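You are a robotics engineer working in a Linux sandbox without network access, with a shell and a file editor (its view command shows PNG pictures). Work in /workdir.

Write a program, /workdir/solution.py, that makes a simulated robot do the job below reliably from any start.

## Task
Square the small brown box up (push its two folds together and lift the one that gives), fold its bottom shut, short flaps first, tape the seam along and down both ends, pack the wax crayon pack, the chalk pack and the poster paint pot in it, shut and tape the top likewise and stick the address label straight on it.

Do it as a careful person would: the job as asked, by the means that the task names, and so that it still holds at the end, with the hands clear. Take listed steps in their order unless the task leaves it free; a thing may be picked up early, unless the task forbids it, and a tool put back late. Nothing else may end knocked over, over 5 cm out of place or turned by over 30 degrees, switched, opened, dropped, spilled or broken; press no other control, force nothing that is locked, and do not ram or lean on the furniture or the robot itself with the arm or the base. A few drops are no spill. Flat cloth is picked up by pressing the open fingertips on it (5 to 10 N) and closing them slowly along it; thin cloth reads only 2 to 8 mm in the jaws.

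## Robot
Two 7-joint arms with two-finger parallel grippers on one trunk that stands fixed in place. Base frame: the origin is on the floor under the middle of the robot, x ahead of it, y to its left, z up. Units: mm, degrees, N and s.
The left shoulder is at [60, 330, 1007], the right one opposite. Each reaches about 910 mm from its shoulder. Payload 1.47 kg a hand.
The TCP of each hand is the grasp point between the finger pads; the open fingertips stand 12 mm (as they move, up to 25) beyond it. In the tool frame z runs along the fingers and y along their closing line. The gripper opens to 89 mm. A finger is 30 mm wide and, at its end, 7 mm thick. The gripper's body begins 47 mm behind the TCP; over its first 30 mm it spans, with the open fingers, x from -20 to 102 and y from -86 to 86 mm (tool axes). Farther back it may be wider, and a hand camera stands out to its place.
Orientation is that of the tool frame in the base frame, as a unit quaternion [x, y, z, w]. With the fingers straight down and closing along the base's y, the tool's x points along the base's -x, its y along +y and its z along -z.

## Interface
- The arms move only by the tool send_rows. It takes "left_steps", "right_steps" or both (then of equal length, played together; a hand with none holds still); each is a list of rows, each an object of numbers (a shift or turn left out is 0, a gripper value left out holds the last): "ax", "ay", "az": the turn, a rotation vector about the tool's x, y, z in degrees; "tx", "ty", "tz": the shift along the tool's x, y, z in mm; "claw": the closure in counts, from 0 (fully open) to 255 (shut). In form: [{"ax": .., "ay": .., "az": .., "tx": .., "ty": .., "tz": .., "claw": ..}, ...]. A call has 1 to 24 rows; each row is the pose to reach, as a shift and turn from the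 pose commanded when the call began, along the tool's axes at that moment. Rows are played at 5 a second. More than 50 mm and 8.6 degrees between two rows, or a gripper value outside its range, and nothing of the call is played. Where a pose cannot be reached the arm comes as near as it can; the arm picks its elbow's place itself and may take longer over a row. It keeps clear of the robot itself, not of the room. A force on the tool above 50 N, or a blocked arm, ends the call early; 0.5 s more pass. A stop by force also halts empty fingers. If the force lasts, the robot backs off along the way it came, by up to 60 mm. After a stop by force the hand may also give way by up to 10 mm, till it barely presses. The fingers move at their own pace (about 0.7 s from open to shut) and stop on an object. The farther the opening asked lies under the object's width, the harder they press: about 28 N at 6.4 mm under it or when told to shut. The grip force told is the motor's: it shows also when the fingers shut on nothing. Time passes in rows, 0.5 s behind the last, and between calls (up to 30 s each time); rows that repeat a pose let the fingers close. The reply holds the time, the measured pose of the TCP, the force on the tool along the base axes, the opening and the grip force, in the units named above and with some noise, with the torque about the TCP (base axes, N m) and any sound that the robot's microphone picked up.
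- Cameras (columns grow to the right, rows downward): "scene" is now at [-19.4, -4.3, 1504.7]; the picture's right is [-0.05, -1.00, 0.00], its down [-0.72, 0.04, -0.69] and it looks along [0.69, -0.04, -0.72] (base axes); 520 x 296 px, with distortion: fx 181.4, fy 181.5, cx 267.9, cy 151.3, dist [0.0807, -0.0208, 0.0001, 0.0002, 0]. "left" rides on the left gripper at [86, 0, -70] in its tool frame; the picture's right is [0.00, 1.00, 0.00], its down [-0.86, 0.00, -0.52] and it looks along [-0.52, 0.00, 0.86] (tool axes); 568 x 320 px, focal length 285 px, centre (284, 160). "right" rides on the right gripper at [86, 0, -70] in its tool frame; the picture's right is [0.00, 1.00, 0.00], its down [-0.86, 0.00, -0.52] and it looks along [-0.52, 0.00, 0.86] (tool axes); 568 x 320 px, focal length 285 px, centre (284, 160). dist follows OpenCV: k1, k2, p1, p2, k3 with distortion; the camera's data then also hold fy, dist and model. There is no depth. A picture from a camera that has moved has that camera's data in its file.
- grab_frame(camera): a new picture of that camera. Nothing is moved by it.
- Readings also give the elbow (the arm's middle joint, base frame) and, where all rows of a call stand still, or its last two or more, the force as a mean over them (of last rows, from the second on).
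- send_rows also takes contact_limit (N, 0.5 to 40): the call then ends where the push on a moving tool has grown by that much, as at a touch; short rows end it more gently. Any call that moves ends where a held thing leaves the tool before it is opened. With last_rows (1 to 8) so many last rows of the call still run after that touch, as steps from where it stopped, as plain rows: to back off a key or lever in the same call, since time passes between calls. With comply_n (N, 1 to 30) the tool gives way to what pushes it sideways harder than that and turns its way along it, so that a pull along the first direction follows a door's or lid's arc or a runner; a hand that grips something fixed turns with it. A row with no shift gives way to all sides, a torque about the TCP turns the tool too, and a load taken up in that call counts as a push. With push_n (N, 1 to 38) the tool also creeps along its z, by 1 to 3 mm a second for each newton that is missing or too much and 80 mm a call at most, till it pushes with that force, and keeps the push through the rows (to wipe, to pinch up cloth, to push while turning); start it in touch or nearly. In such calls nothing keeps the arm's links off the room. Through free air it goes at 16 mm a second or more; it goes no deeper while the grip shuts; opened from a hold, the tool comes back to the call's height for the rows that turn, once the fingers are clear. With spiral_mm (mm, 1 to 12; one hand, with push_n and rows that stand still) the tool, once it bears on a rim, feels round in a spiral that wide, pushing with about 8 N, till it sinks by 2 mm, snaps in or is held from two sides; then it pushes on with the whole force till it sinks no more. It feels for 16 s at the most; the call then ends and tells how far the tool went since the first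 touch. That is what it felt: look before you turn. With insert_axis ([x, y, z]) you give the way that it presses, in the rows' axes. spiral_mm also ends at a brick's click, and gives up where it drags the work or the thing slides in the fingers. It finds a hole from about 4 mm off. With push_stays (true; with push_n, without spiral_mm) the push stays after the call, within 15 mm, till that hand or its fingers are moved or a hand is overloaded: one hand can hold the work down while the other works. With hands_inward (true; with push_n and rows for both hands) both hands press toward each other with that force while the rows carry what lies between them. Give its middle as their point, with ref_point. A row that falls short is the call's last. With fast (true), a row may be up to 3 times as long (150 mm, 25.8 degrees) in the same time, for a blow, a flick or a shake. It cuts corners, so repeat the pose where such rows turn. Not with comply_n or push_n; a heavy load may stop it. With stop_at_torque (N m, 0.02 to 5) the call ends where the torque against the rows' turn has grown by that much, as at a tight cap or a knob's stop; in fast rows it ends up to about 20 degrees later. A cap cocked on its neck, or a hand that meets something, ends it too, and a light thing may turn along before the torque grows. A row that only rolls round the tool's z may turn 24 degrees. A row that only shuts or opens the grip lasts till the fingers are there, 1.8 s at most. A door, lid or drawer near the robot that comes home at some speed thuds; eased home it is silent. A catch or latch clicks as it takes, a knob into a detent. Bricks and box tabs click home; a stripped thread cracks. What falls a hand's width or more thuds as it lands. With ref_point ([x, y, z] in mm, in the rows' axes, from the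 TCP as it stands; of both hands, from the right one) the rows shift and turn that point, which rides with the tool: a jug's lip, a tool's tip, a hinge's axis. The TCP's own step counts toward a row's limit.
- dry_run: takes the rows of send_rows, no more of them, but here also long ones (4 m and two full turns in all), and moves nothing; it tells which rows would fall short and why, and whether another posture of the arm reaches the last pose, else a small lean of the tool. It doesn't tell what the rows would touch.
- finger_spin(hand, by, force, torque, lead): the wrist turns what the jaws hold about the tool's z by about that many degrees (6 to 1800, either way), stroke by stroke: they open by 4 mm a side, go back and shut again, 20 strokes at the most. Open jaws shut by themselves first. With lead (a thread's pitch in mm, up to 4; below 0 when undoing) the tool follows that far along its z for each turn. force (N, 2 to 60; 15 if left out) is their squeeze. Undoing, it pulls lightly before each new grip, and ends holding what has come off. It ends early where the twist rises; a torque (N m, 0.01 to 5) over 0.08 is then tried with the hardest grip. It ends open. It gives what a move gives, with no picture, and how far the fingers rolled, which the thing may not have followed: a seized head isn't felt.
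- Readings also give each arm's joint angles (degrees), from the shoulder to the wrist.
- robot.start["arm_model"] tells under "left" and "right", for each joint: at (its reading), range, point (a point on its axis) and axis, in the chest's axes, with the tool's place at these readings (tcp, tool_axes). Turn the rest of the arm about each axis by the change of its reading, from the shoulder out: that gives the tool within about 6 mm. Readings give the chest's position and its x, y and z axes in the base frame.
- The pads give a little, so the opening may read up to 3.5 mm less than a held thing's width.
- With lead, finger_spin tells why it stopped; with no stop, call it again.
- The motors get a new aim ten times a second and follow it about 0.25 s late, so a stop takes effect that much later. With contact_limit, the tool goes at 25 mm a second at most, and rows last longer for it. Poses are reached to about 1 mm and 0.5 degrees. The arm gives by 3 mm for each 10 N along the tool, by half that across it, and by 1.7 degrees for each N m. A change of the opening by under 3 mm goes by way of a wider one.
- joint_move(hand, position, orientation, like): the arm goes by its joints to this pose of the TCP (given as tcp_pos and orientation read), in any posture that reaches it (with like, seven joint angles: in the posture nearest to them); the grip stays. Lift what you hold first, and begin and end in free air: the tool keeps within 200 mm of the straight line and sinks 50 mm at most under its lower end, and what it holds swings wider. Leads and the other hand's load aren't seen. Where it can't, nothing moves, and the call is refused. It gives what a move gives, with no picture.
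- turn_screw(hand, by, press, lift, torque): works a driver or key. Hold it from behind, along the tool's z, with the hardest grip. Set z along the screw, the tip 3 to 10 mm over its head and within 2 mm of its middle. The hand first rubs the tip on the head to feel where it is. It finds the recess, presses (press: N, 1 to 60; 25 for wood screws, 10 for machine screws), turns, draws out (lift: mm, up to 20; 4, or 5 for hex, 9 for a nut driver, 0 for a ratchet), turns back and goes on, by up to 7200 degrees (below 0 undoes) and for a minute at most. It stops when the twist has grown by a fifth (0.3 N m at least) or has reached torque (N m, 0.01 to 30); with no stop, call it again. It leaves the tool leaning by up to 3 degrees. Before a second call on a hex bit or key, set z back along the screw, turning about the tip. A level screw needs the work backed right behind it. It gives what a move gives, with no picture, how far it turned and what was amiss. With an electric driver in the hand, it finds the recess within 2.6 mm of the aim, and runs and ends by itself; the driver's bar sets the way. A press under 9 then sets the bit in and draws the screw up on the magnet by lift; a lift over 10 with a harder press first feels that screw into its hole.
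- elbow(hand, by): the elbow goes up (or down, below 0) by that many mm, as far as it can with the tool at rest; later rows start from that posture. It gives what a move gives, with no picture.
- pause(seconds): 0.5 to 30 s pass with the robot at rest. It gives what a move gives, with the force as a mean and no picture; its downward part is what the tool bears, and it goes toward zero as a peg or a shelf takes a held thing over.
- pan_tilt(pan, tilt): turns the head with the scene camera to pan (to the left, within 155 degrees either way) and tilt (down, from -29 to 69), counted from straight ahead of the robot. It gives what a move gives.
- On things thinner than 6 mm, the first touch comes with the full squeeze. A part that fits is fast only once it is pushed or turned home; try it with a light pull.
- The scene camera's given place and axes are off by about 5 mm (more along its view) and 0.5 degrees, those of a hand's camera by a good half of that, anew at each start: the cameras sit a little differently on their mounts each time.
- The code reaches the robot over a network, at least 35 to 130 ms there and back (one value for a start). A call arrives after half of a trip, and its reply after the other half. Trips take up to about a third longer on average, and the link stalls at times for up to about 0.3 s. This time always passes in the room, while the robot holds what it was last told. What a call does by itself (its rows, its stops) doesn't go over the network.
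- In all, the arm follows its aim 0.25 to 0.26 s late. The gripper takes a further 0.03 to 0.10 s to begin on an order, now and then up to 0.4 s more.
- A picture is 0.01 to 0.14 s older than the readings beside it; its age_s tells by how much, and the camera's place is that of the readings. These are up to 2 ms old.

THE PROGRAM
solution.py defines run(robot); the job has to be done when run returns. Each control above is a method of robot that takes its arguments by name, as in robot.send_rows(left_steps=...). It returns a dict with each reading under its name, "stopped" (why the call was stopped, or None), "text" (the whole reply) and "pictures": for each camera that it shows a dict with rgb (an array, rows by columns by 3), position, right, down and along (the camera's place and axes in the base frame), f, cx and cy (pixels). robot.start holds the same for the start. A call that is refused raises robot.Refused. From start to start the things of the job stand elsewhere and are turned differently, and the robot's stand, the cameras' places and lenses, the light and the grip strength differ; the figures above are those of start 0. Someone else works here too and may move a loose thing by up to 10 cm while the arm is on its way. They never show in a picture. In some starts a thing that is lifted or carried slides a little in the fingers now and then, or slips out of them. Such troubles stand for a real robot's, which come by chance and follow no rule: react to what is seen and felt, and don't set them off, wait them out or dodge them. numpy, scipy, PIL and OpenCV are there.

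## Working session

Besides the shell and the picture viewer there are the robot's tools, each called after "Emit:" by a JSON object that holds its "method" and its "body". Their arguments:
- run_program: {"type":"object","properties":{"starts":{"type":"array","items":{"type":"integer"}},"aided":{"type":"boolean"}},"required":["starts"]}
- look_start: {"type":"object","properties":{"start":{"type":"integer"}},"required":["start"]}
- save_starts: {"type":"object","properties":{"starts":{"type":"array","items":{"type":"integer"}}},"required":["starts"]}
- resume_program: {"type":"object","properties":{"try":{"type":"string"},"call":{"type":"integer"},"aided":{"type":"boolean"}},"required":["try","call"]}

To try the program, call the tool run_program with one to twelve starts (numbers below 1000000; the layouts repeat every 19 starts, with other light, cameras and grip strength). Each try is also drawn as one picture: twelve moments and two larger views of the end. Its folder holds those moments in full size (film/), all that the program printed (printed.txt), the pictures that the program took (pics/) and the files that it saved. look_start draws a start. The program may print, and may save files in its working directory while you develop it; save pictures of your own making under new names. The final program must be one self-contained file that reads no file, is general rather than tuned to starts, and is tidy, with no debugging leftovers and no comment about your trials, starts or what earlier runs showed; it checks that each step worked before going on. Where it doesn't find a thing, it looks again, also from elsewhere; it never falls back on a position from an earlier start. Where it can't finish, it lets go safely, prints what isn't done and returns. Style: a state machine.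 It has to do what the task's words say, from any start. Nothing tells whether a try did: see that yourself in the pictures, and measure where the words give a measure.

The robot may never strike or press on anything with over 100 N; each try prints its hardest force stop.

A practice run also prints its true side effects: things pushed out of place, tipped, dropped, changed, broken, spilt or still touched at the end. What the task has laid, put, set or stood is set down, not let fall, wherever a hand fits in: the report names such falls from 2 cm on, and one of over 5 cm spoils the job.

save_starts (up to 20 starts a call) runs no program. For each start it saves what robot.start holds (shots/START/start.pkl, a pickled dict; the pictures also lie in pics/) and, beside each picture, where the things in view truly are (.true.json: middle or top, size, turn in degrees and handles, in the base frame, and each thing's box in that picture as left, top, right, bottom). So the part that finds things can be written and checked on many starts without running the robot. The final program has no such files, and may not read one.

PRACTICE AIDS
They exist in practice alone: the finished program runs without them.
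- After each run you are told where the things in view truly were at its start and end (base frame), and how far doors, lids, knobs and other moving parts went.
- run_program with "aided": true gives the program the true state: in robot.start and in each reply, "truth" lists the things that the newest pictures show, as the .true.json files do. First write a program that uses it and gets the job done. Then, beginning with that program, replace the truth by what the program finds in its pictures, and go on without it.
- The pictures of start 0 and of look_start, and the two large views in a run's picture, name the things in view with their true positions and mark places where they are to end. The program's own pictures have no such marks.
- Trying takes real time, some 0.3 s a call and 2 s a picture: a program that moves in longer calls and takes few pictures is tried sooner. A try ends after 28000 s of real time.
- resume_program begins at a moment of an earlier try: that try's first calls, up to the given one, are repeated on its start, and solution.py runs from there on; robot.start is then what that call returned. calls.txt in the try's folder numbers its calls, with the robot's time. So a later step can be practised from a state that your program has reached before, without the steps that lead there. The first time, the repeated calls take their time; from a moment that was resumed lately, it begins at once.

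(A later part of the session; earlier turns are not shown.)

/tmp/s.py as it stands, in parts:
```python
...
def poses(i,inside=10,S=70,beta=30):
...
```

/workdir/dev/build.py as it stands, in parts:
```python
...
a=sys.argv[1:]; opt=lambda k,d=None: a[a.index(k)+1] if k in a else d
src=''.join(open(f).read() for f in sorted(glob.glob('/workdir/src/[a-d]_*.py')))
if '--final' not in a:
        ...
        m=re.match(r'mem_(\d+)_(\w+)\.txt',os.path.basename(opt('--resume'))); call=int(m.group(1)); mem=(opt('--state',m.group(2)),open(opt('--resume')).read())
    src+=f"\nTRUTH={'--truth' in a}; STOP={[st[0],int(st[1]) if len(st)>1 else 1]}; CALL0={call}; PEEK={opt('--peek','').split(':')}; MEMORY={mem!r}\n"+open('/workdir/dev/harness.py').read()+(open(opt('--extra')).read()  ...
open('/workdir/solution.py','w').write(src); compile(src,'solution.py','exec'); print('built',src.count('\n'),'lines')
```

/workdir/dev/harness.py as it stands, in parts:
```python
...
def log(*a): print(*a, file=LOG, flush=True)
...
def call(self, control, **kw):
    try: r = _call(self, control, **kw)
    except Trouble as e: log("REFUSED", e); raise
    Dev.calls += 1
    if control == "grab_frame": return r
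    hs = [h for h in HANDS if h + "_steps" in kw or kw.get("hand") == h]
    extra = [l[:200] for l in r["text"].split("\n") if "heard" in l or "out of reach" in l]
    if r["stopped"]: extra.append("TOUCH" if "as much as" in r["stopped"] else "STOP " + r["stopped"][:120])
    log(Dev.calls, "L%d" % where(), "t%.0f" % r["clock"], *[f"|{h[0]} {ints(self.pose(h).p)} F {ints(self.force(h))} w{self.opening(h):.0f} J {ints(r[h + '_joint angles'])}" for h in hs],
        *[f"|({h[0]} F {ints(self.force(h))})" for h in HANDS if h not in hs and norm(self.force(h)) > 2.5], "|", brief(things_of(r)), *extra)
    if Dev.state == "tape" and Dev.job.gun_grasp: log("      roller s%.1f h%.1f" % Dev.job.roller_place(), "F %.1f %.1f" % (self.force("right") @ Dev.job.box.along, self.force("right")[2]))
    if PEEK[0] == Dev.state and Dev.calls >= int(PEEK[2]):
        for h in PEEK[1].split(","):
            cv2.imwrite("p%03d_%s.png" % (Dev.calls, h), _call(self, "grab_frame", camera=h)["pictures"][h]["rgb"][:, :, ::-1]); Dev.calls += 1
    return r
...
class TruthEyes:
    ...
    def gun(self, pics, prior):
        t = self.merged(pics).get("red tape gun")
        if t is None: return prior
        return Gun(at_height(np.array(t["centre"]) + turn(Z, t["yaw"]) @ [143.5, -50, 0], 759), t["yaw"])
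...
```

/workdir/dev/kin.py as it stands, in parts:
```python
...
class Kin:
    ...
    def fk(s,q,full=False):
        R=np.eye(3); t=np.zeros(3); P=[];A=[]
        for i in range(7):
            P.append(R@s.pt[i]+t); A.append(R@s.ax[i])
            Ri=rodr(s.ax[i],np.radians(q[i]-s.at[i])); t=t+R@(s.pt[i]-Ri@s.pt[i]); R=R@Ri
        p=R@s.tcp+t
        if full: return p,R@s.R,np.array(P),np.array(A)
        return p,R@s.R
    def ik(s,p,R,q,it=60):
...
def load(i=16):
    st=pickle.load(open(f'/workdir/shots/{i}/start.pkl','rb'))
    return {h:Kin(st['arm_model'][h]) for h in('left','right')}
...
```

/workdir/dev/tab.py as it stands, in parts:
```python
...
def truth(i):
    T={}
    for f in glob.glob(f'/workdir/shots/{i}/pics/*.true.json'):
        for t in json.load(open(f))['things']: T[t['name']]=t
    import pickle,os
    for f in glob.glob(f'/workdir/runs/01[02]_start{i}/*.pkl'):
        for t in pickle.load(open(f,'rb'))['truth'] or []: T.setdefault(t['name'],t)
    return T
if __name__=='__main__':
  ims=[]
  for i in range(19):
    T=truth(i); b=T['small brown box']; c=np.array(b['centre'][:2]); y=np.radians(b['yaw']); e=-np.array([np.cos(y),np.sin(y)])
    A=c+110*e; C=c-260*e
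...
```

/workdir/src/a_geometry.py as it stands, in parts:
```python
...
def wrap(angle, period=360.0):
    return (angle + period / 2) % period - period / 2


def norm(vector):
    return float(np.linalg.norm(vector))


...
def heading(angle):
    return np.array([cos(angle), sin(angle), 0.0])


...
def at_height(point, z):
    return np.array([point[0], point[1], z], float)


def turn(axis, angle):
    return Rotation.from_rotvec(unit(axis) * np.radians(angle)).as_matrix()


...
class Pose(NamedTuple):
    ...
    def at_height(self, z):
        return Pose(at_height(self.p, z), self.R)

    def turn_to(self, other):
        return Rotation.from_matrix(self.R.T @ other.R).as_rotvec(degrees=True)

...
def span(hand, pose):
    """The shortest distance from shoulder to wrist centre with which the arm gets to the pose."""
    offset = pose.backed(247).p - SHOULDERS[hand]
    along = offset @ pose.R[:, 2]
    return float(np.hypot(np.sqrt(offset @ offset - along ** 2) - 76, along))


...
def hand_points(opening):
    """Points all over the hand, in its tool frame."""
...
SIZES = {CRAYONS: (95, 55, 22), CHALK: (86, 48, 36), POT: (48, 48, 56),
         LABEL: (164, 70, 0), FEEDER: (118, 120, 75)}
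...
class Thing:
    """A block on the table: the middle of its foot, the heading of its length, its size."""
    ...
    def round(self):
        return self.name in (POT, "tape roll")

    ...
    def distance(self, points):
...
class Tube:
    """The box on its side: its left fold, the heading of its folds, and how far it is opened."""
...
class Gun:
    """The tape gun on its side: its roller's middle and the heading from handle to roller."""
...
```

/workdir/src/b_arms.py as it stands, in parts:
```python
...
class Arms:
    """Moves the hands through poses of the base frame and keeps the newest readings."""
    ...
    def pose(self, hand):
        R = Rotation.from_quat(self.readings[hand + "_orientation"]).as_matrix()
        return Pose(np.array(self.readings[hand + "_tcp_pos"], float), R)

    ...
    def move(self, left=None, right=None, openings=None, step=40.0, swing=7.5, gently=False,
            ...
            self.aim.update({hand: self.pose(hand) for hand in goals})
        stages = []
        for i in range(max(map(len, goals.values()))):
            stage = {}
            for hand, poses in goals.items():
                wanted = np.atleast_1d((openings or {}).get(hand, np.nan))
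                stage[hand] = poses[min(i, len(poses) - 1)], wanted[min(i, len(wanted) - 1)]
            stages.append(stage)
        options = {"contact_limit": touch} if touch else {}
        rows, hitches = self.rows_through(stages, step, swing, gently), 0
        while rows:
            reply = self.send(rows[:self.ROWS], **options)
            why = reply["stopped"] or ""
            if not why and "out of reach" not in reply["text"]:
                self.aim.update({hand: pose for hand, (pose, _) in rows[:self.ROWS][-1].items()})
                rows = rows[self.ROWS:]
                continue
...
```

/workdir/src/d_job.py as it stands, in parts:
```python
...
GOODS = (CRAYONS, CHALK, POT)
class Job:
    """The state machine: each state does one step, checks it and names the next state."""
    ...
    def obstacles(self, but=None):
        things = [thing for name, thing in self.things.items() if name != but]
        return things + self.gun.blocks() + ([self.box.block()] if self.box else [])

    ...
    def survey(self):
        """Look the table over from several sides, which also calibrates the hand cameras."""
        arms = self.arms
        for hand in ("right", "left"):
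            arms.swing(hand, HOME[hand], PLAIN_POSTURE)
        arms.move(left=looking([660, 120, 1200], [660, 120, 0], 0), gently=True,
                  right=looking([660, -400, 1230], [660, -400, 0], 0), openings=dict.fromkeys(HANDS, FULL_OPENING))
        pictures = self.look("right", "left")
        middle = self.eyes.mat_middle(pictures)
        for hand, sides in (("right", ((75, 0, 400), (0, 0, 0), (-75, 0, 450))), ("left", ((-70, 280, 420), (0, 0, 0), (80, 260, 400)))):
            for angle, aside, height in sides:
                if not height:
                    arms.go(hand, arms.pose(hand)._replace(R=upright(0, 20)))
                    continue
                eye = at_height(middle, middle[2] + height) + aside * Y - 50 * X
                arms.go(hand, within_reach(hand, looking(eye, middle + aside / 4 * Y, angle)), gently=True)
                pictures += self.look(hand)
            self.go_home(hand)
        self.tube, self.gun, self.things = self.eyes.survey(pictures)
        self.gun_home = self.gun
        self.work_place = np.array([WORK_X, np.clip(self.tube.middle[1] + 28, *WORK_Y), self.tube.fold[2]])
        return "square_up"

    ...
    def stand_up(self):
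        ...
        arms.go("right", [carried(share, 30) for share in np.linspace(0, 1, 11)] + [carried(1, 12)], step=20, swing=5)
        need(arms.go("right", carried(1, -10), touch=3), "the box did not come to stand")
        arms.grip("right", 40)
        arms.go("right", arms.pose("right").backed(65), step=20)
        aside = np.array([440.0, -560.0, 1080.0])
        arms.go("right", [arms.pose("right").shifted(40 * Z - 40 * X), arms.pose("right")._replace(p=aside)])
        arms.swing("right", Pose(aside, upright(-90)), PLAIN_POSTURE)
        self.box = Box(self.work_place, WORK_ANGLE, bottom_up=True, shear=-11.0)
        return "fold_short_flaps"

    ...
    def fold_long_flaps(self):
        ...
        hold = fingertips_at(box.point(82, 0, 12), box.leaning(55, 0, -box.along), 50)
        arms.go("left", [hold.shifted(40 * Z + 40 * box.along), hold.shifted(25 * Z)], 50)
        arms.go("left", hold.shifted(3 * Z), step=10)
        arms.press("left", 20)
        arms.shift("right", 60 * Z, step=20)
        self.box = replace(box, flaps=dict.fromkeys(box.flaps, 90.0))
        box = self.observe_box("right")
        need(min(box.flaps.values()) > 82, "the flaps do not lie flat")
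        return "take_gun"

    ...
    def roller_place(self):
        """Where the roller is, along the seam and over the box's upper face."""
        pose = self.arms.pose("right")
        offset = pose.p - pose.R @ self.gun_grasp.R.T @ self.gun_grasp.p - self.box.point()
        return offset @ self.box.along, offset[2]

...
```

```bash
cd /workdir; python dev/kin.py; python - <<'E'
import pickle
s=pickle.load(open('shots/0/start.pkl','rb'))
print(s.keys()); print(s['arm_model']['left'])
E
```

```text
left
[ -40.8  330.  1889.4]
[[-1.  0.  0.]
 [-0. -1. -0.]
 [ 0. -0.  1.]]
[[  60.   330.  1007. ]
 [  60.   330.  1007. ]
 [  60.1  330.  1300. ]
 [ 112.5  330.  1300. ]
 [  35.1  330.  1642.6]
 [  35.1  330.  1642.6]
 [ -40.8  330.  1739.6]]
[[ 0.  0. -1.]
 [ 0.  1.  0.]
 [-0.  0. -1.]
 [-0.  1. -0.]
 [-0.  0. -1.]
 [-0.  1.  0.]
 [-0.  0. -1.]]
right
[ -41.  -330.1 1889.3]
[[-1.  0.  0.]
 [-0. -1. -0.]
 [ 0. -0.  1.]]
[[  60.  -330.  1007. ]
 [  60.  -330.  1007. ]
 [  60.  -330.  1300. ]
 [ 112.5 -330.  1300. ]
 [  35.  -330.1 1642.5]
 [  35.  -330.1 1642.5]
 [ -41.  -330.1 1739.5]]
[[ 0.  0.  1.]
 [-0.  1.  0.]
 [ 0.  0.  1.]
 [-0.  1.  0.]
 [ 0. -0.  1.]
 [-0.  1.  0.]
 [ 0. -0.  1.]]
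(array([ 408.3, -217.1, 1074.5]), array([[-1., -0.,  0.],
       [-0.,  1.,  0.],
       [-0.,  0., -1.]]))
dict_keys(['stopped', 'text', 'clock', 'left_tcp_pos', 'left_orientation', 'left_contact_force', 'left_torque', 'left_gripper_width', 'left_gripper_force', 'left_joint angles', 'left_elbow', 'right_tcp_pos', 'right_orientation', 'right_contact_force', 'right_torque', 'right_gripper_width', 'right_gripper_force', 'right_joint angles', 'right_elbow', 'chest position', 'chest axes', 'head pan, tilt', 'pictures', 'arm_model'])
{'at': [42.19, -15.14, -4.64, 114.37, -1.23, 80.72, -142.12], 'range': [[-175.0, 175.0], [-116.0, 118.0], [-175.0, 175.0], [-3.0, 181.0], [-175.0, 175.0], [-95.0, 178.0], [-175.0, 175.0]], 'point': [[60.0, 330.0, 0.0], [60.0, 330.0, 0.0], [3.3, 381.4, 282.8], [43.6, 350.6, 296.5], [321.2, 136.6, 317.7], [321.2, 136.6, 317.7], [381.1, 89.9, 220.8]], 'axis': [[0.0, 0.0, -1.0], [0.6716, 0.7409, 0.0], [0.1935, -0.1754, -0.9653], [0.6115, 0.791, -0.0211], [-0.7787, 0.6063, 0.1612], [0.6144, 0.789, 0.0], [-0.0001, 0.0, 1.0]], 'slides': [False, False, False, False, False, False, False], 'tcp': [381.1, 89.9, 71.0], 'tool_axes': [[-1.0, 0.0004, -0.0001], [0.0004, 1.0, 0.0], [0.0001, 0.0, -1.0]]}
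```

```bash
cd /workdir; head -c 1500 runs/043_start0/calls.txt; echo; sed -n 299,303p runs/043_start0/calls.txt | cut -c1-700; grep -n "^301" runs/043_start0/log.txt | cut -c1-600; cat runs/043_start0/printed.txt | head; ls runs/043_start0/pics | head -5; ls -la runs/043_start0/film | head -5
```

```text
1 3.1 s joint_move
2 6.5 s joint_move
3 9.6 s send_rows
4 9.7 s grab_frame
5 9.8 s grab_frame
6 13.6 s send_rows
7 13.7 s grab_frame
8 16.5 s send_rows
9 20.6 s send_rows
10 20.7 s grab_frame
11 23.6 s send_rows
12 27.4 s send_rows
13 27.5 s grab_frame
14 30.4 s send_rows
15 34.7 s send_rows
16 34.8 s grab_frame
17 37.9 s send_rows
18 42.5 s send_rows
19 42.6 s grab_frame
20 42.8 s grab_frame
21 44.6 s send_rows
22 46.5 s send_rows
23 48.4 s send_rows
24 49.3 s send_rows
25 50.8 s send_rows
26 52.2 s send_rows
27 53.6 s send_rows
28 56.4 s send_rows
29 59.4 s send_rows
30 61.6 s send_rows
31 66.2 s pause
32 69.7 s send_rows
33 74.2 s pause
34 75.9 s send_rows
35 81.4 s send_rows
36 82.4 s send_rows
37 82.5 s grab_frame
38 84.7 s send_rows
39 87.3 s joint_move
40 89.3 s send_rows
41 90.7 s send_rows
42 91.9 s send_rows
43 95.8 s send_rows
44 99.0 s send_rows
45 124.7 s pause
46 127.0 s send_rows
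47 132.6 s send_rows
48 134.0 s send_rows
49 135.2 s send_rows
50 136.4 s send_rows
51 137.8 s send_rows
52 141.2 s send_rows
53 145.8 s joint_move
54 150.4 s send_rows
55 150.5 s grab_frame
56 150.6 s grab_frame
57 153.0 s send_rows
58 155.5 s send_rows
59 161.3 s send_rows
60 163.1 s send_rows
61 165.3 s send_rows
62 167.0 s send_rows
63 168.6 s send_rows
64 170.3 s send_rows
65 170.4 s grab_frame
66 171.8 s send_rows
67 173.0 s send_rows
68 174.2 s send_rows
69 177.4 s send_rows
70 179.2 s send_rows
71 182.2 s send_rows
72 183.7 s send_rows
73 188.0 s send_rows
74 189.3 s send_rows

299 703.7 s send_rows
300 704.8 s send_rows
301 708.9 s send_rows
302 709.1 s grab_frame
303 709.2 s grab_frame
373:301 L794 t709 |l 588 -107 904 F -0 0 0 w0 J -131 -62 126 59 -90 -66 176 |(r F -1 0 -4) | box[666 -167 784] y-33 t90 left hand out of reach, approached as far as the arm can: row 9 (row 9: joint 7 at its end (1 is at the shoulder); short by 23.0 mm and 0.0 degrees)
FAIL tape call 301 [794] Trouble('a pose was out of reach')
000_left.json
000_left.png
000_right.json
000_right.png
000_scene.json
total 2340
drwxr-xr-x 2 agent agent   4096 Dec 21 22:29 .
drwxr-xr-x 4 agent agent   4096 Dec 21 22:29 ..
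-rw-r--r-- 1 agent agent 212753 Jan  1  1970 00_0s.png
-rw-r--r-- 1 agent agent 193094 Jan  1  1970 01_27s.png
```

```bash
cd /workdir; cat > dev/fitctl.py <<'E'
import re,glob,sys,numpy as np
sys.path.insert(0,'dev'); from kin import *
np.set_printoptions(precision=0,suppress=True,linewidth=170)
K=load(0)
pairs=[]
for f in sorted(glob.glob('runs/04[0-3]_start*/log.txt')):
    kinds={int(l.split()[0]):l.split()[3] for l in open(f.replace('log.txt','calls.txt')) if l[0].isdigit()}
    last={}
    for l in open(f):
        m=re.match(r'(\d+) L(\d+)',l)
        if not m: continue
        for h,js in re.findall(r'\|([lr]) [^|]*?J ((?:-?\d+ ?){7})',l):
            q=np.array(js.split(),float); h='left' if h=='l' else 'right'
            if h in last and kinds.get(int(m.group(1)))=='send_rows' and np.abs(q-last[h]).max()>12: pairs.append((f[5:-8],int(m.group(1)),h,last[h],q))
            last[h]=q
def track(k,q0,q1,W,bias=0,rest=None):
    p0,R0=k.fk(q0); p1,R1=k.fk(q1); rv=Rot.from_matrix(R0.T@R1).as_rotvec(); n=int(max(np.linalg.norm(p1-p0)/15,np.linalg.norm(rv)/.05,1))+1
    q=q0.copy()
    for s in np.arange(1,n+1)/n:
        p=p0+s*(p1-p0); R=R0@Rot.from_rotvec(s*rv).as_matrix()
        for it in range(2):
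            pp,RR,P,A=k.fk(q,True); e=np.r_[p-pp,200*Rot.from_matrix(R@RR.T).as_rotvec()]
            J=np.vstack([np.cross(A,pp-P).T,200*A.T]); JW=J/W
            q=q+np.degrees(JW.T@np.linalg.solve(JW@J.T+25*np.eye(6),e))
    return q
if __name__=='__main__':
    seen=set(); out=[]
    for r,c,h,q0,q1 in pairs:
        key=(h,tuple((q0//4).astype(int)),tuple((q1//4).astype(int)))
        if key in seen: continue
        seen.add(key); q=track(K[h],q0,q1,np.ones(7)); out.append((np.abs(q-q1).max(),r,c,h,q0,q1,q))
    e=np.array([o[0] for o in out]); print(len(e),np.percentile(e,[25,50,75,90]))
    for o in out:
        if o[1]=='043_start0' and o[0]>4: print(round(o[0]),*o[2:])
E
python dev/fitctl.py
```

```text
434 [0. 1. 2. 5.]
7 35 left [ 42.  49. -12.  84.  10.  18.  21.] [ 34. -16. -32. 118.  -9.  76.   5.] [ 27. -15. -26. 118.  -7.  76.   3.]
9 47 right [  46.   35.   -3.  138. -117.  107.   41.] [  41.    3.  -23.  115.  -29.   37. -103.] [  32.    3.  -14.  115.  -30.   37. -102.]
21 75 left [-69. -99.  90. 116. -12. -26.  34.] [-58. -92.  98. 129.   5. -27.  14.] [-58. -99.  91. 129. -13. -27.  35.]
6 84 right [-39.   4.  43.  88.  -3.  89. 132.] [-62.  19.  48. 100. -15.  49.  11.] [-57.  17.  42. 100. -11.  48.   9.]
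73 104 left [-107.  -27.  147.  115.  -19.  -16.   32.] [-124.  -40.  148.   80.   68.   48.   -2.] [-176.  -43.  221.   85.    4.   28.   29.]
19 119 right [-123.   28.  140.  163.  136.   49.  -29.] [-98.  31. 105. 122.  85.  37.  47.] [-116.   12.  112.  122.   97.   56.   47.]
13 128 left [-124.  -41.  146.   78.   69.   51.   -2.] [ -38.  -43.   86.  126.  158.   13. -114.] [ -38.  -38.   86.  125.  166.   11. -127.]
9 136 left [ -71.  -74.   97.  164.    2.  -90. -107.] [ -76. -101.  130.   96.   56.  -52. -142.] [ -70. -109.  123.   98.   58.  -44. -133.]
18 142 left [-101.  -52.  151.  108.   28.  -59.  -56.] [-111.  -57.  150.  111.   17.  -68.   11.] [-125.  -53.  168.  110.   14.  -71.   -4.]
39 272 left [ -66. -105.   98.  112.    4.  -14.   26.] [ -56. -100.  109.  119.   43.  -14.  -12.] [ -54. -102.  101.  123.    4.  -13.   26.]
5 281 right [-44.   4.  46. 101.  -3.  77. 127.] [-67.  23.  53. 100. -18.  45.   6.] [-63.  21.  48. 100. -14.  44.   4.]
159 301 left [-104.  -38.  153.  114.   17.  -22.    9.] [-131.  -62.  126.   59.  -90.  -66.  176.] [-179.  -34.  221.  105.   21.   15.   17.]
```

```bash
cd /workdir; cat > dev/mock.py <<'E'
import sys,glob,pickle,numpy as np
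sys.path.insert(0,'/workdir/dev')
from scipy.spatial.transform import Rotation as Rot
from scipy.spatial import cKDTree
from kin import Kin, load as kload
import tab
src=''.join(open(f).read() for f in sorted(glob.glob('/workdir/src/[a-d]_*.py')))
import types; M=types.ModuleType('sol'); sys.modules['sol']=M; exec(compile(src,'sol','exec'),M.__dict__)
M.need=lambda c,m:None
np.set_printoptions(precision=0,suppress=True,linewidth=190)
K=kload(0)
def jac(k,q):
    pp,RR,P,A=k.fk(q,True); return pp,RR,np.vstack([np.cross(A,pp-P).T,200*A.T]),P
def step(k,q,pose):
    for it in range(12):
        pp,RR,J,P=jac(k,q); e=np.r_[pose.p-pp,200*Rot.from_matrix(pose.R@RR.T).as_rotvec()]
        n=np.linalg.norm(e)
        if n<.7: break
        dq=np.degrees(J.T@np.linalg.solve(J@J.T+25*np.eye(6),e*min(1,18/n))); q=q+dq
    return q,n,np.linalg.svd(J,compute_uv=False)[-1],P
def margin(k,q):
    m=np.minimum(q-k.rng[:,0],k.rng[:,1]-q); return m.min(),int(m.argmin())+1
def track(h,q,poses):
    k=K[h]; out=[]
    for p in poses:
        q0=q; q,e,sv,P=step(k,q,p); out.append((q,e,sv,margin(k,q)[0],P[3],P[4]))
    return out
def solutions(h,pose,n=150,seed=0):
    k=K[h]; rng=np.random.default_rng(seed); S=[]
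    for _ in range(n):
        q,e=k.ik(pose.p,pose.R,rng.uniform(k.rng[:,0]+15,k.rng[:,1]-15),40)
        if e<.5 and all(np.abs(q-s).max()>12 for s in S): S.append(q)
    return S
class S: state=''; job=None; notes={}; rows=[]; count={}
def line():
    f=sys._getframe()
    while f and f.f_code.co_name!=S.state: f=f.f_back
    return f.f_lineno if f else 0
def note(kind,val,bad,extra=''):
    if bad:
        k=(S.state+str(S.count[S.state]),kind)
        if k not in S.notes or bad>S.notes[k][0]: S.notes[k]=(bad,round(val),'L%d'%line(),extra)
class Mock:
    class Refused(Exception): pass
    def __init__(s,i,check=True):
        s.start=pickle.load(open(f'/workdir/shots/{i}/start.pkl','rb')); s.docheck=check
        s.q={h:np.array(s.start[h+'_joint angles']) for h in M.HANDS}; s.w=dict(left=89.,right=89.)
        s.P={h:M.Pose(np.array(s.start[h+'_tcp_pos']),Rot.from_quat(s.start[h+'_orientation']).as_matrix()) for h in M.HANDS}; s.t=0; s.n=0
    def reply(s,stopped=None):
        r=dict(stopped=stopped,text='',clock=s.t); s.n+=1
        for h in M.HANDS: r.update({h+'_tcp_pos':s.P[h].p,h+'_orientation':Rot.from_matrix(s.P[h].R).as_quat(),h+'_gripper_width':s.w[h],h+'_contact_force':np.zeros(3),h+'_joint angles':s.q[h]})
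        if S.state=='square_up': r['right_contact_force']=np.array([0,-16.,0])
        if S.state=='tape': r['text']='heard: rip, snap' if S.job.arms.pose('right').R[2,2]>S.snap else ''
        return r
    def check(s,hs,swing=False):
        for h in hs:
            s.q[h],e,sv,P=step(K[h],s.q[h],s.P[h]); m,j=margin(K[h],s.q[h]); q=s.q[h]
            S.rows.append((S.state+str(S.count[S.state]),line(),h,s.P[h],q,swing))
            note(h[0]+' ik',e,max(0,e-2),q); note(h[0]+' j%d'%j,m,max(0,12-m),q); note(h[0]+' sv',sv,max(0,SV-sv),q)
        if not s.docheck: return
        pts={h:M.hand_points(round(s.w[h]))@s.P[h].R.T+s.P[h].p for h in M.HANDS}
        d=cKDTree(pts['left']).query(pts['right'])[0].min(); note('hands',d,max(0,22-d))
        for h in hs:
            sp=M.span(h,s.P[h]); note(h[0]+' span',sp,max(0,sp-632,150-sp))
            if S.job.gun and S.state!='survey':
                for t in S.job.obstacles():
                    if t.name=='box' or (t.name in('gun','tape roll') and 'gun' in S.state) or (S.state in('fetch','pass_on','pack') and t.name==M.GOODS[min(2,len(S.job.packed))]) or (t.name==M.LABEL and 'label' in S.state): continue
                    d=t.distance(pts[h]); note(h[0]+' '+t.name,d,max(0,10-d))
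            on=pts[h][pts[h][:,0]>490]
            if len(on) and S.state not in('square_up',): z=on[:,2].min()-730; note(h[0]+' table',z,max(0,-z))
    def send_rows(s,left_steps=None,right_steps=None,**kw):
        st={h:v for h,v in zip(M.HANDS,(left_steps,right_steps)) if v}; P0=dict(s.P); n=len(next(iter(st.values()))); assert n<=24
        for i in range(n):
            for h,rows in st.items():
                r=rows[i]; new=M.Pose(P0[h].p+P0[h].R@[r['tx'],r['ty'],r['tz']],P0[h].R@Rot.from_rotvec([r['ax'],r['ay'],r['az']],degrees=True).as_matrix())
                assert M.norm(new.p-s.P[h].p)<50 and M.norm(new.turn_to(s.P[h]))<8.6,(S.state,line())
                s.t+=max(.2,M.norm(new.p-s.P[h].p)/25*('contact_limit' in kw))/len(st); s.P[h]=new
                if 'claw' in r: s.w[h]=89*(1-r['claw']/255)
            s.check(st)
            if S.state=='tape' and 'right' in st and kw.get('contact_limit')==2 and S.job.roller_place()[0]>-126: return s.reply('as much as')
            if S.state=='tape' and 'right' in st and kw.get('contact_limit')==2.5 and S.job.roller_place()[1]<13: return s.reply('as much as')
        s.t+=.6; return s.reply()
    def joint_move(s,hand,position,orientation,like):
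        s.P[hand]=M.Pose(np.array(position),Rot.from_quat(orientation).as_matrix()); s.q[hand],e=K[hand].ik(*s.P[hand],like,300); s.t+=4; s.check([hand],True); return s.reply()
    def pause(s,seconds): return s.reply()
SV=22; S.snap=2
class E:
    mat_front=510.
    def __init__(s,i,yaw=-5):
        s.T=tab.truth(i); s.yaw=yaw
        if i==16: s.T={**tab.truth(10),**s.T}
    def picture(s,arms,hand): s.n=getattr(s,'n',0)+1
    def mat_middle(s,p): return s.survey(0)[0].middle
    def survey(s,p):
        T=s.T; t=T['small brown box']; g=T['red tape gun']
        return (M.Tube(M.at_height(np.array(t['centre'])-112*M.heading(t['yaw']),732),t['yaw']+90),M.Gun(M.at_height(np.array(g['centre'])+M.turn(M.Z,g['yaw'])@[143.5,-50,0],759),g['yaw']),
          {n:M.Thing(n,M.at_height(T[n]['centre'],805 if n==M.LABEL else 730),M.wrap(T[n]['yaw']+90,180),M.SIZES[n]) for n in M.SIZES})
    tube=gun=thing=lambda s,p,prior:prior
    def box(s,p,prior):
        if S.state=='fold_short_flaps' and prior.flaps['far']>90 and prior.bottom_up: return M.replace(prior,angle=prior.angle+s.yaw)
        return prior
def play(i,check=True,yaw=-5):
    r=Mock(i,check); S.notes={}; S.rows=[]; S.count={}; job=S.job=M.Job(M.Arms(r),E(i,yaw)); state='survey'; seq=[]
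    while state and len(seq)<60:
        S.state=state; seq.append(state); S.count[state]=S.count.get(state,0)+1
        try: state=getattr(job,state)()
        except Exception as e:
            import traceback; print(traceback.format_exc()[-600:]); break
    return r,job,seq
if __name__=='__main__':
    for i in [int(a) for a in sys.argv[1:] if a.isdigit()]:
        r,job,seq=play(i,'-k' not in sys.argv)
        print('==',i,'t',round(r.t),'calls',r.n,'pics',job.eyes.n,'relays',seq.count('pass_on'),'guns',seq.count('take_gun'),'y',job.work_place[1])
        for k,v in S.notes.items(): print('  ',*k,*v[1:])
E
time python dev/mock.py 0 9 1 -k
```

```text
== 0 t 751 calls 325 pics 39 relays 2 guns 2 y -234.81730376948684
   stand_up1 r ik 5 L652 [  36.   70. -101.   23. -109.  -91.   41.]
   stand_up1 r j6 -7 L657 [  27.   62.  -98.   -3. -108. -102.   55.]
   stand_up1 r sv 12 L652 [  36.   70. -101.   23. -109.  -91.   41.]
   stand_up1 r j4 -57 L657 [ -56.   56.  -68.  -60.  -90. -103.   42.]
   tape1 l j3 -66 L794 [-199.  -36.  241.  102.    0.   28.   28.]
   tape1 r j4 11 L803 [-28. -38.  66. 170. 164.  74. -30.]
   tape1 r j5 10 L803 [-35. -32.  72. 170. 165.  78. -35.]
   check_tape1 l j3 -58 L836 [-188.  -30.  233.  104.   -9.   15.   30.]
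   check_tape1 l sv 15 L836 [-142.   -7.  185.  131.   -6.  -16.   24.]
   turn_over1 l j3 2 L854 [-120.    1.  173.  151.   20.  -45.  -10.]
   turn_over1 l j2 -27 L863 [ -53. -143.   94.  112.   16.  -24.  -51.]
   turn_over1 l j6 6 L883 [-85. -34. 120. 164.   5. -89.  29.]
   fold_long_flaps2 l j2 11 L711 [ -67. -105.   99.  110.    9.  -14.   22.]
   tape2 l j3 -60 L794 [-194.  -39.  235.  111.   -3.   13.   33.]
   tape2 r j4 9 L799 [-43. -19.  66. 172. 147.  86. -44.]
   tape2 r sv 19 L803 [-56.  -2.  74. 170. 141.  83. -61.]
   check_tape2 l j3 -51 L836 [-180.  -46.  226.   92.   -6.   20.   35.]
   take_label1 l j6 -13 L1043 [ -50.   63.  110.   89.  118. -108. -132.]
   take_label1 l sv 1 L1041 [  19.   74.   76.   16.   89.  -74. -146.]
   take_label1 l ik 138 L1041 [   7.   71.   74.   43.   90.  -74. -131.]
   take_label1 l j4 -11 L1041 [  27.   70.   83.  -14.   88.  -91. -169.]
   stick_label1 l j5 11 L1066 [  50.   31.   -4.  110. -164.   52.  -98.]
== 9 t 815 calls 349 pics 43 relays 2 guns 4 y -255.0
   stand_up1 r j5 -46 L657 [  64.  -24.  -69.  104. -221.  -60.   38.]
   stand_up1 r sv 14 L652 [  36.   57.  -48.   33. -162.  -78.   47.]
   fold_short_flaps1 l sv 17 L665 [ 10. -14.  26. 135. -95.   1. 107.]
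   fold_long_flaps1 l j5 10 L708 [   9.   15.   33.  113. -165.   17.  159.]
   tape1 r j4 8 L803 [-27. -40.  60. 173. 159.  75. -28.]
   check_tape1 l sv 15 L836 [ 72.  12. -35. 125. -40. -16.  61.]
   turn_over1 l j2 -26 L861 [ -52. -142.   94.  111.   13.  -23.  -51.]
   turn_over1 l j6 6 L883 [-85. -34. 120. 164.   5. -89.  29.]
   fetch2 l sv 18 L954 [-15.   8.  37. 144.   7.  -0. -16.]
   fold_short_flaps2 l sv 19 L665 [ -8. -12.  62. 148.  51. -16. -20.]
   fold_long_flaps2 l j2 11 L711 [ -69. -105.  102.  104.   29.  -10.    1.]
   tape2 l j3 -43 L794 [-176.  -32.  218.  107.   28.   16.   12.]
   tape2 r j4 8 L799 [-35. -13.  50. 173. 138.  85. -50.]
   check_tape2 l j3 -34 L836 [-164.  -37.  209.   95.   19.   15.   18.]
   take_label1 l j3 3 L1040 [-108.  -14.  172.  143.   40.  -47.  -13.]
   take_label1 l sv 3 L1043 [  17.   69.   93.    9.   89.  -84. -173.]
   take_label1 l j5 -20 L1053 [  35.   50.  -12.   82. -195.   28.  -69.]
   take_label1 l j7 -16 L1041 [  33.   80.   91.  -11.   95.  -63. -191.]
   take_label1 l j6 10 L1040 [ -46.   27.   63.   83.  156.  -85. -163.]
   take_label1 l ik 118 L1041 [  19.   78.   88.   18.   91.  -64. -173.]
   take_label1 l j4 -34 L1043 [  19.   60.   82.  -37.   76. -119. -203.]
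   stick_label1 l j5 -16 L1063 [  37.   29.  -14.  103. -191.   43.  -75.]
== 1 t 753 calls 319 pics 38 relays 1 guns 2 y -255.0
   stand_up1 r j5 -45 L657 [  64.  -24.  -70.  104. -220.  -60.   38.]
   stand_up1 r sv 14 L652 [  36.   57.  -48.   33. -163.  -77.   47.]
   fold_short_flaps1 l sv 21 L665 [ 21. -13.  16. 135. -96.   4. 106.]
   fold_long_flaps1 l j5 7 L708 [  19.   14.   22.  113. -168.   16.  164.]
   fold_long_flaps1 l sv 20 L726 [ 42.  29.  -1.  97. -96.   2.  98.]
   tape1 l sv 19 L793 [ 43.  29.  -2.  97. -96.   2.  98.]
   tape1 r j4 11 L807 [-29. -48.  66. 170. 162.  63.  -5.]
   tape1 r j5 -6 L803 [-30. -47.  81. 172. 181.  66. -24.]
   check_tape1 l sv 16 L836 [ 66.  11. -28. 126. -29. -16.  50.]
   turn_over1 l j1 8 L854 [ 167.   20. -144.  166.  -27.  -48.   25.]
   turn_over1 l j2 -26 L861 [ -52. -142.   94.  111.   13.  -23.  -51.]
   turn_over1 l j6 6 L883 [-85. -34. 120. 164.   5. -89.  29.]
   pass_on1 l sv 18 L1002 [-12.  54.  37. 105. -74.  -7.  20.]
   fetch2 l sv 22 L954 [-19.  52.  44. 111. -73.  -4.  17.]
   fold_short_flaps2 l j3 10 L683 [-121.  -43.  165.   89. -146.   12.  162.]
   fold_long_flaps2 l j7 -4 L709 [-121.  -33.  162.  101. -165.   22.  179.]
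   fold_long_flaps2 l sv 21 L725 [-111.  -40.  150.   89. -121.   -3.  142.]
   tape2 l sv 1 L795 [-146.  -83.  126.    9.  -92.  -62.  203.]
   tape2 l j7 -38 L796 [-152.  -89.  125.   -7.  -94.  -65.  213.]
   tape2 l ik 69 L796 [-148.  -86.  126.    3.  -93.  -65.  207.]
   tape2 r j4 5 L799 [-26. -26.  60. 176. 164.  76. -44.]
   check_tape2 l ik 58 L836 [-131.  -67.  125.   48.  -90.  -65.  182.]
   check_tape2 l j7 -15 L836 [-135.  -71.  121.   32.  -90.  -65.  190.]
   check_tape2 l sv 11 L836 [-132.  -68.  126.   46.  -90.  -67.  184.]
   take_label1 l j6 4 L1040 [-135.  -40.   94.   85. -141.  -91.  141.]
   take_label1 l j7 -56 L1043 [-152.  -73.   65.   -7.  -90.  -80.  231.]
   take_label1 l sv 11 L1041 [-157.  -70.   83.    1.  -96.  -91.  212.]
   take_label1 l ik 131 L1043 [-152.  -73.   65.   -7.  -90.  -80.  231.]
   take_label1 l j4 -34 L1043 [-208.  -57.   93.  -37.  -71. -117.  195.]
real	0m19.750s
user	0m19.497s
sys	0m0.200s
```

```bash
cd /workdir; python - <<'E'
import re
s=open('dev/mock.py').read()
s=s.replace("s.q[hand],e=K[hand].ik(*s.P[hand],like,300);","s.q[hand]=nearest(hand,s.P[hand],like);")
s=s.replace("class S: state","""def nearest(h,pose,like):
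    k=K[h]; like=np.array(like,float); q,e=k.ik(pose.p,pose.R,like,60); C=[q] if e<.5 else []
    if not C or np.linalg.norm(q-like)>50: C+=sorted(solutions(h,pose,30),key=lambda q:np.linalg.norm(q-like))[:2]
    out=[]
    for q in C:
        for _ in range(40):
            J=jac(k,q)[2]; n=np.linalg.svd(J)[2][-1]; d=np.clip(n@(like-q),-6,6)
            q2=step(k,q+d*n*.7,pose)[0]
            if abs(d)<.5 or margin(k,q2)[0]<2: break
            q=q2
        out.append(q)
    return min(out,key=lambda q:np.linalg.norm(q-like))
class S: state""")
open('dev/mock.py','w').write(s)
E
cat > dev/scan.py <<'E'
from mock import *
def phase(h,a,b,la=0,lb=10**6):
    """poses of hand h from state a (line>=la) to state b (line<=lb)"""
    R=[r for r in S.rows if r[2]==h]; i=next(i for i,r in enumerate(R) if r[0]==a and r[1]>=la); j=max(i for i,r in enumerate(R) if r[0]==b and r[1]<=lb)
    return R[i:j+1]
def scan(h,poses,n=200,top=14,tags=None):
    res=[]
    for q in solutions(h,poses[0],n):
        T=track(h,q,poses); e=max(t[1] for t in T); sv=np.array([t[2] for t in T]); m=np.array([t[3] for t in T]); el=np.array([t[4] for t in T])
        res.append((min(m.min(),30)+min(sv.min(),45)-10*max(0,e-1),q,m.min(),sv.min(),el[0],el.min(0),el.max(0),T[-1][0],tags[m.argmin()] if tags else '',tags[sv.argmin()] if tags else ''))
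    res.sort(key=lambda r:-r[0])
    for r in res[:top]: print(r[1],'m%.0f sv%.0f'%r[2:4],'el',*r[4:7],'end',*r[7:])
E
cat > /tmp/a.py <<'E'
from scan import *
r,job,seq=play(0,False)
R=phase('left','fold_short_flaps1','check_tape1')
L0=R[0][1]; i=max(i for i,r in enumerate(R) if r[1]==L0); R=R[i:]
scan('left',[r[3] for r in R],top=25,tags=[r[1] for r in R])
E
cd dev; time python /tmp/a.py 2>&1 || PYTHONPATH=. python /tmp/a.py
```

```text
Traceback (most recent call last):
  File "/tmp/a.py", line 1, in <module>
    from scan import *
ModuleNotFoundError: No module named 'scan'
real	0m0.074s
user	0m0.063s
sys	0m0.010s
Traceback (most recent call last):
  File "/tmp/a.py", line 1, in <module>
    from scan import *
  File "/workdir/dev/scan.py", line 1, in <module>
    from mock import *
  File "/workdir/dev/mock.py", line 6, in <module>
    import tab
  File "/workdir/dev/tab.py", line 1, in <module>
    import json,glob,numpy as np,cv2
ModuleNotFoundError: No module named 'cv2'
```

```bash
cd /workdir; echo $PYTHONPATH; cat > dev/py <<'E'
#!/bin/bash
cd /workdir; PYTHONPATH=/workdir/dev:$PYTHONPATH OMP_NUM_THREADS=1 OPENBLAS_NUM_THREADS=1 exec python "$@"
E
chmod +x dev/py; time dev/py /tmp/a.py
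```

```text
[ -38.   46.  101.  135. -134.   55.  106.] m24 sv58 el [ 253.  414. 1218.] [ 220.  260. 1070.] [ 351.  438. 1234.] end [ -49.   42.  105.  137. -138.   43.  109.] 711 836
[ -35.   58.  102.  136. -137.   64.   98.] m21 sv73 el [ 289.  427. 1170.] [ 268.  276. 1037.] [ 356.  464. 1201.] end [ -45.   58.  104.  139. -139.   53.   97.] 711 813
[ -41.   33.  101.  133. -132.   46.  115.] m26 sv35 el [ 207.  390. 1259.] [ 155.  244. 1100.] [ 343.  412. 1283.] end [ -59.   24.  110.  134. -140.   31.  126.] 709 836
[ -28.   88.  105.  139. -148.   81.   79.] m9 sv79 el [ 341.  424. 1032.] [322. 316. 950.] [ 358.  471. 1112.] end [ -36.   94.  106.  143. -148.   74.   71.] 711 813
[115.  16. -56. 139.  34. -39.  -6.] m32 sv16 el [  53.  213. 1281.] [ -36.   35. 1013.] [ 268.  287. 1294.] end [ 19.   6.  41. 144.  29. -46. -19.] 711 836
[ -24.  104.  107.  140. -157.   88.   66.] m0 sv81 el [343. 401. 950.] [316. 289. 898.] [ 357.  452. 1040.] end [ -31.  113.  108.  145. -156.   83.   57.] 711 813
[-40. -74.  84. 128. 134.  25. -64.] m0 sv45 el [-120.  108. 1090.] [-120.   37.  881.] [ 185.  129. 1211.] end [-37. -66.  81. 134. 141.  30. -82.] 711 711
[ 153.  -93.  -74.  139. -151.   84.   75.] m-1 sv80 el [ 344.  418. 1005.] [322. 308. 934.] [ 357.  467. 1090.] end [ 146. -100.  -74.  144. -150.   77.   67.] 813 813
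[ 147.  -68.  -77.  137. -140.   70.   92.] m-3 sv75 el [ 313.  432. 1126.] [ 297.  290. 1008.] [ 357.  472. 1178.] end [ 138.  -70.  -76.  141. -141.   61.   88.] 711 813
[ 90.  11. -27. 137.  40. -42. -17.] m39 sv11 el [  84.  227. 1285.] [  -2.   37. 1058.] [ 244.  307. 1286.] end [-12.  19.  77. 142.  38. -52. -37.] 836 836
[140.  64. -93. 126. 139.  18. -77.] m8 sv32 el [-106.  121. 1139.] [-106.   39.  905.] [ 191.  192. 1270.] end [ 145.   49.  -98.  131.  149.   20. -103.] 711 725
[-40. -64.  87. 126. 139.  18. -77.] m6 sv32 el [-107.  121. 1138.] [-107.   39.  905.] [ 191.  191. 1270.] end [ -35.  -49.   82.  131.  149.   21. -103.] 711 725
[ 157. -108.  -72.  141. -159.   90.   63.] m-8 sv82 el [341. 393. 930.] [312. 282. 879.] [ 357.  444. 1020.] end [ 151. -118.  -72.  145. -158.   85.   53.] 813 813
[  -5.   -4.   55.  127. -137.   21.  147.] m12 sv14 el [  71.  288. 1301.] [  35.  207. 1145.] [ 324.  385. 1301.] end [131.  19. -83. 147.   5. -40.  17.] 708 836
[ 134.  111. -105.  134.  133.   51.  -35.] m-28 sv58 el [-98.  95. 915.] [-104.   33.  771.] [ 183.  157. 1100.] end [ 135.  109. -105.  140.  140.   57.  -45.] 720 711
[  24.   -3.   26.  127. -136.   22.  144.] m3 sv14 el [  80.  296. 1302.] [  79.  171. 1165.] [ 311.  365. 1302.] end [ 81.   5. -24. 145.  24. -43. -11.] 708 836
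[ -46. -113.   74.  134.  133.   53.  -34.] m-32 sv59 el [-93.  96. 905.] [-99.  33. 765.] [ 184.  164. 1092.] end [ -45. -112.   75.  140.  140.   59.  -44.] 720 711
[140.  55. -92. 124. 147.  13. -92.] m1 sv10 el [ -89.  135. 1176.] [-89.  38. 925.] [ 207.  236. 1289.] end [ 149.   27. -102.  127.  174.   13. -147.] 836 793
[ 50.  11.  16. 135.  44. -47. -27.] m-3 sv12 el [ 116.  241. 1285.] [ -11.   78. 1134.] [ 226.  253. 1291.] end [ 150.   24. -103.  127.  178.   13. -153.] 836 793
[ 65.  10.  -1. 136.  43. -45. -23.] m-11 sv12 el [ 104.  236. 1286.] [   7.   59. 1118.] [ 221.  257. 1295.] end [ 154.   19. -107.  127.  185.   13. -165.] 836 836
[-108.  -10.  172.  136.   42.  -44.  -22.] m-14 sv11 el [  99.  234. 1286.] [  12.   51. 1105.] [ 226.  262. 1297.] end [ -25.  -18.   72.  127.  187.   13. -168.] 836 836
[-150.    3. -159.  127. -136.   23.  144.] m-27 sv14 el [  81.  296. 1302.] [  80.  164. 1167.] [ 310.  363. 1302.] end [-102.   -5. -201.  145.   24.  -43.  -11.] 794 836
[ 163.    6. -114.  126. -138.   20.  150.] m-29 sv12 el [  64.  281. 1301.] [  51.  220. 1132.] [ 330.  395. 1302.] end [ 182.    9. -135.  129. -159.   16.  168.] 720 836
[-137.    3. -172.  128. -135.   23.  143.] m-34 sv5 el [  83.  299. 1302.] [  83.  142. 1168.] [ 309.  361. 1302.] end [-104.   -5. -199.  145.   25.  -43.  -11.] 793 793
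[-56. -21. 112. 140.  27. -36.   4.] m-44 sv16 el [  31.  202. 1274.] [ -41.   35. 1002.] [ 276.  300. 1295.] end [-151.   -5.  209.  144.   28.  -45.  -17.] 794 836
real	0m34.416s
user	0m33.349s
sys	0m0.203s
```

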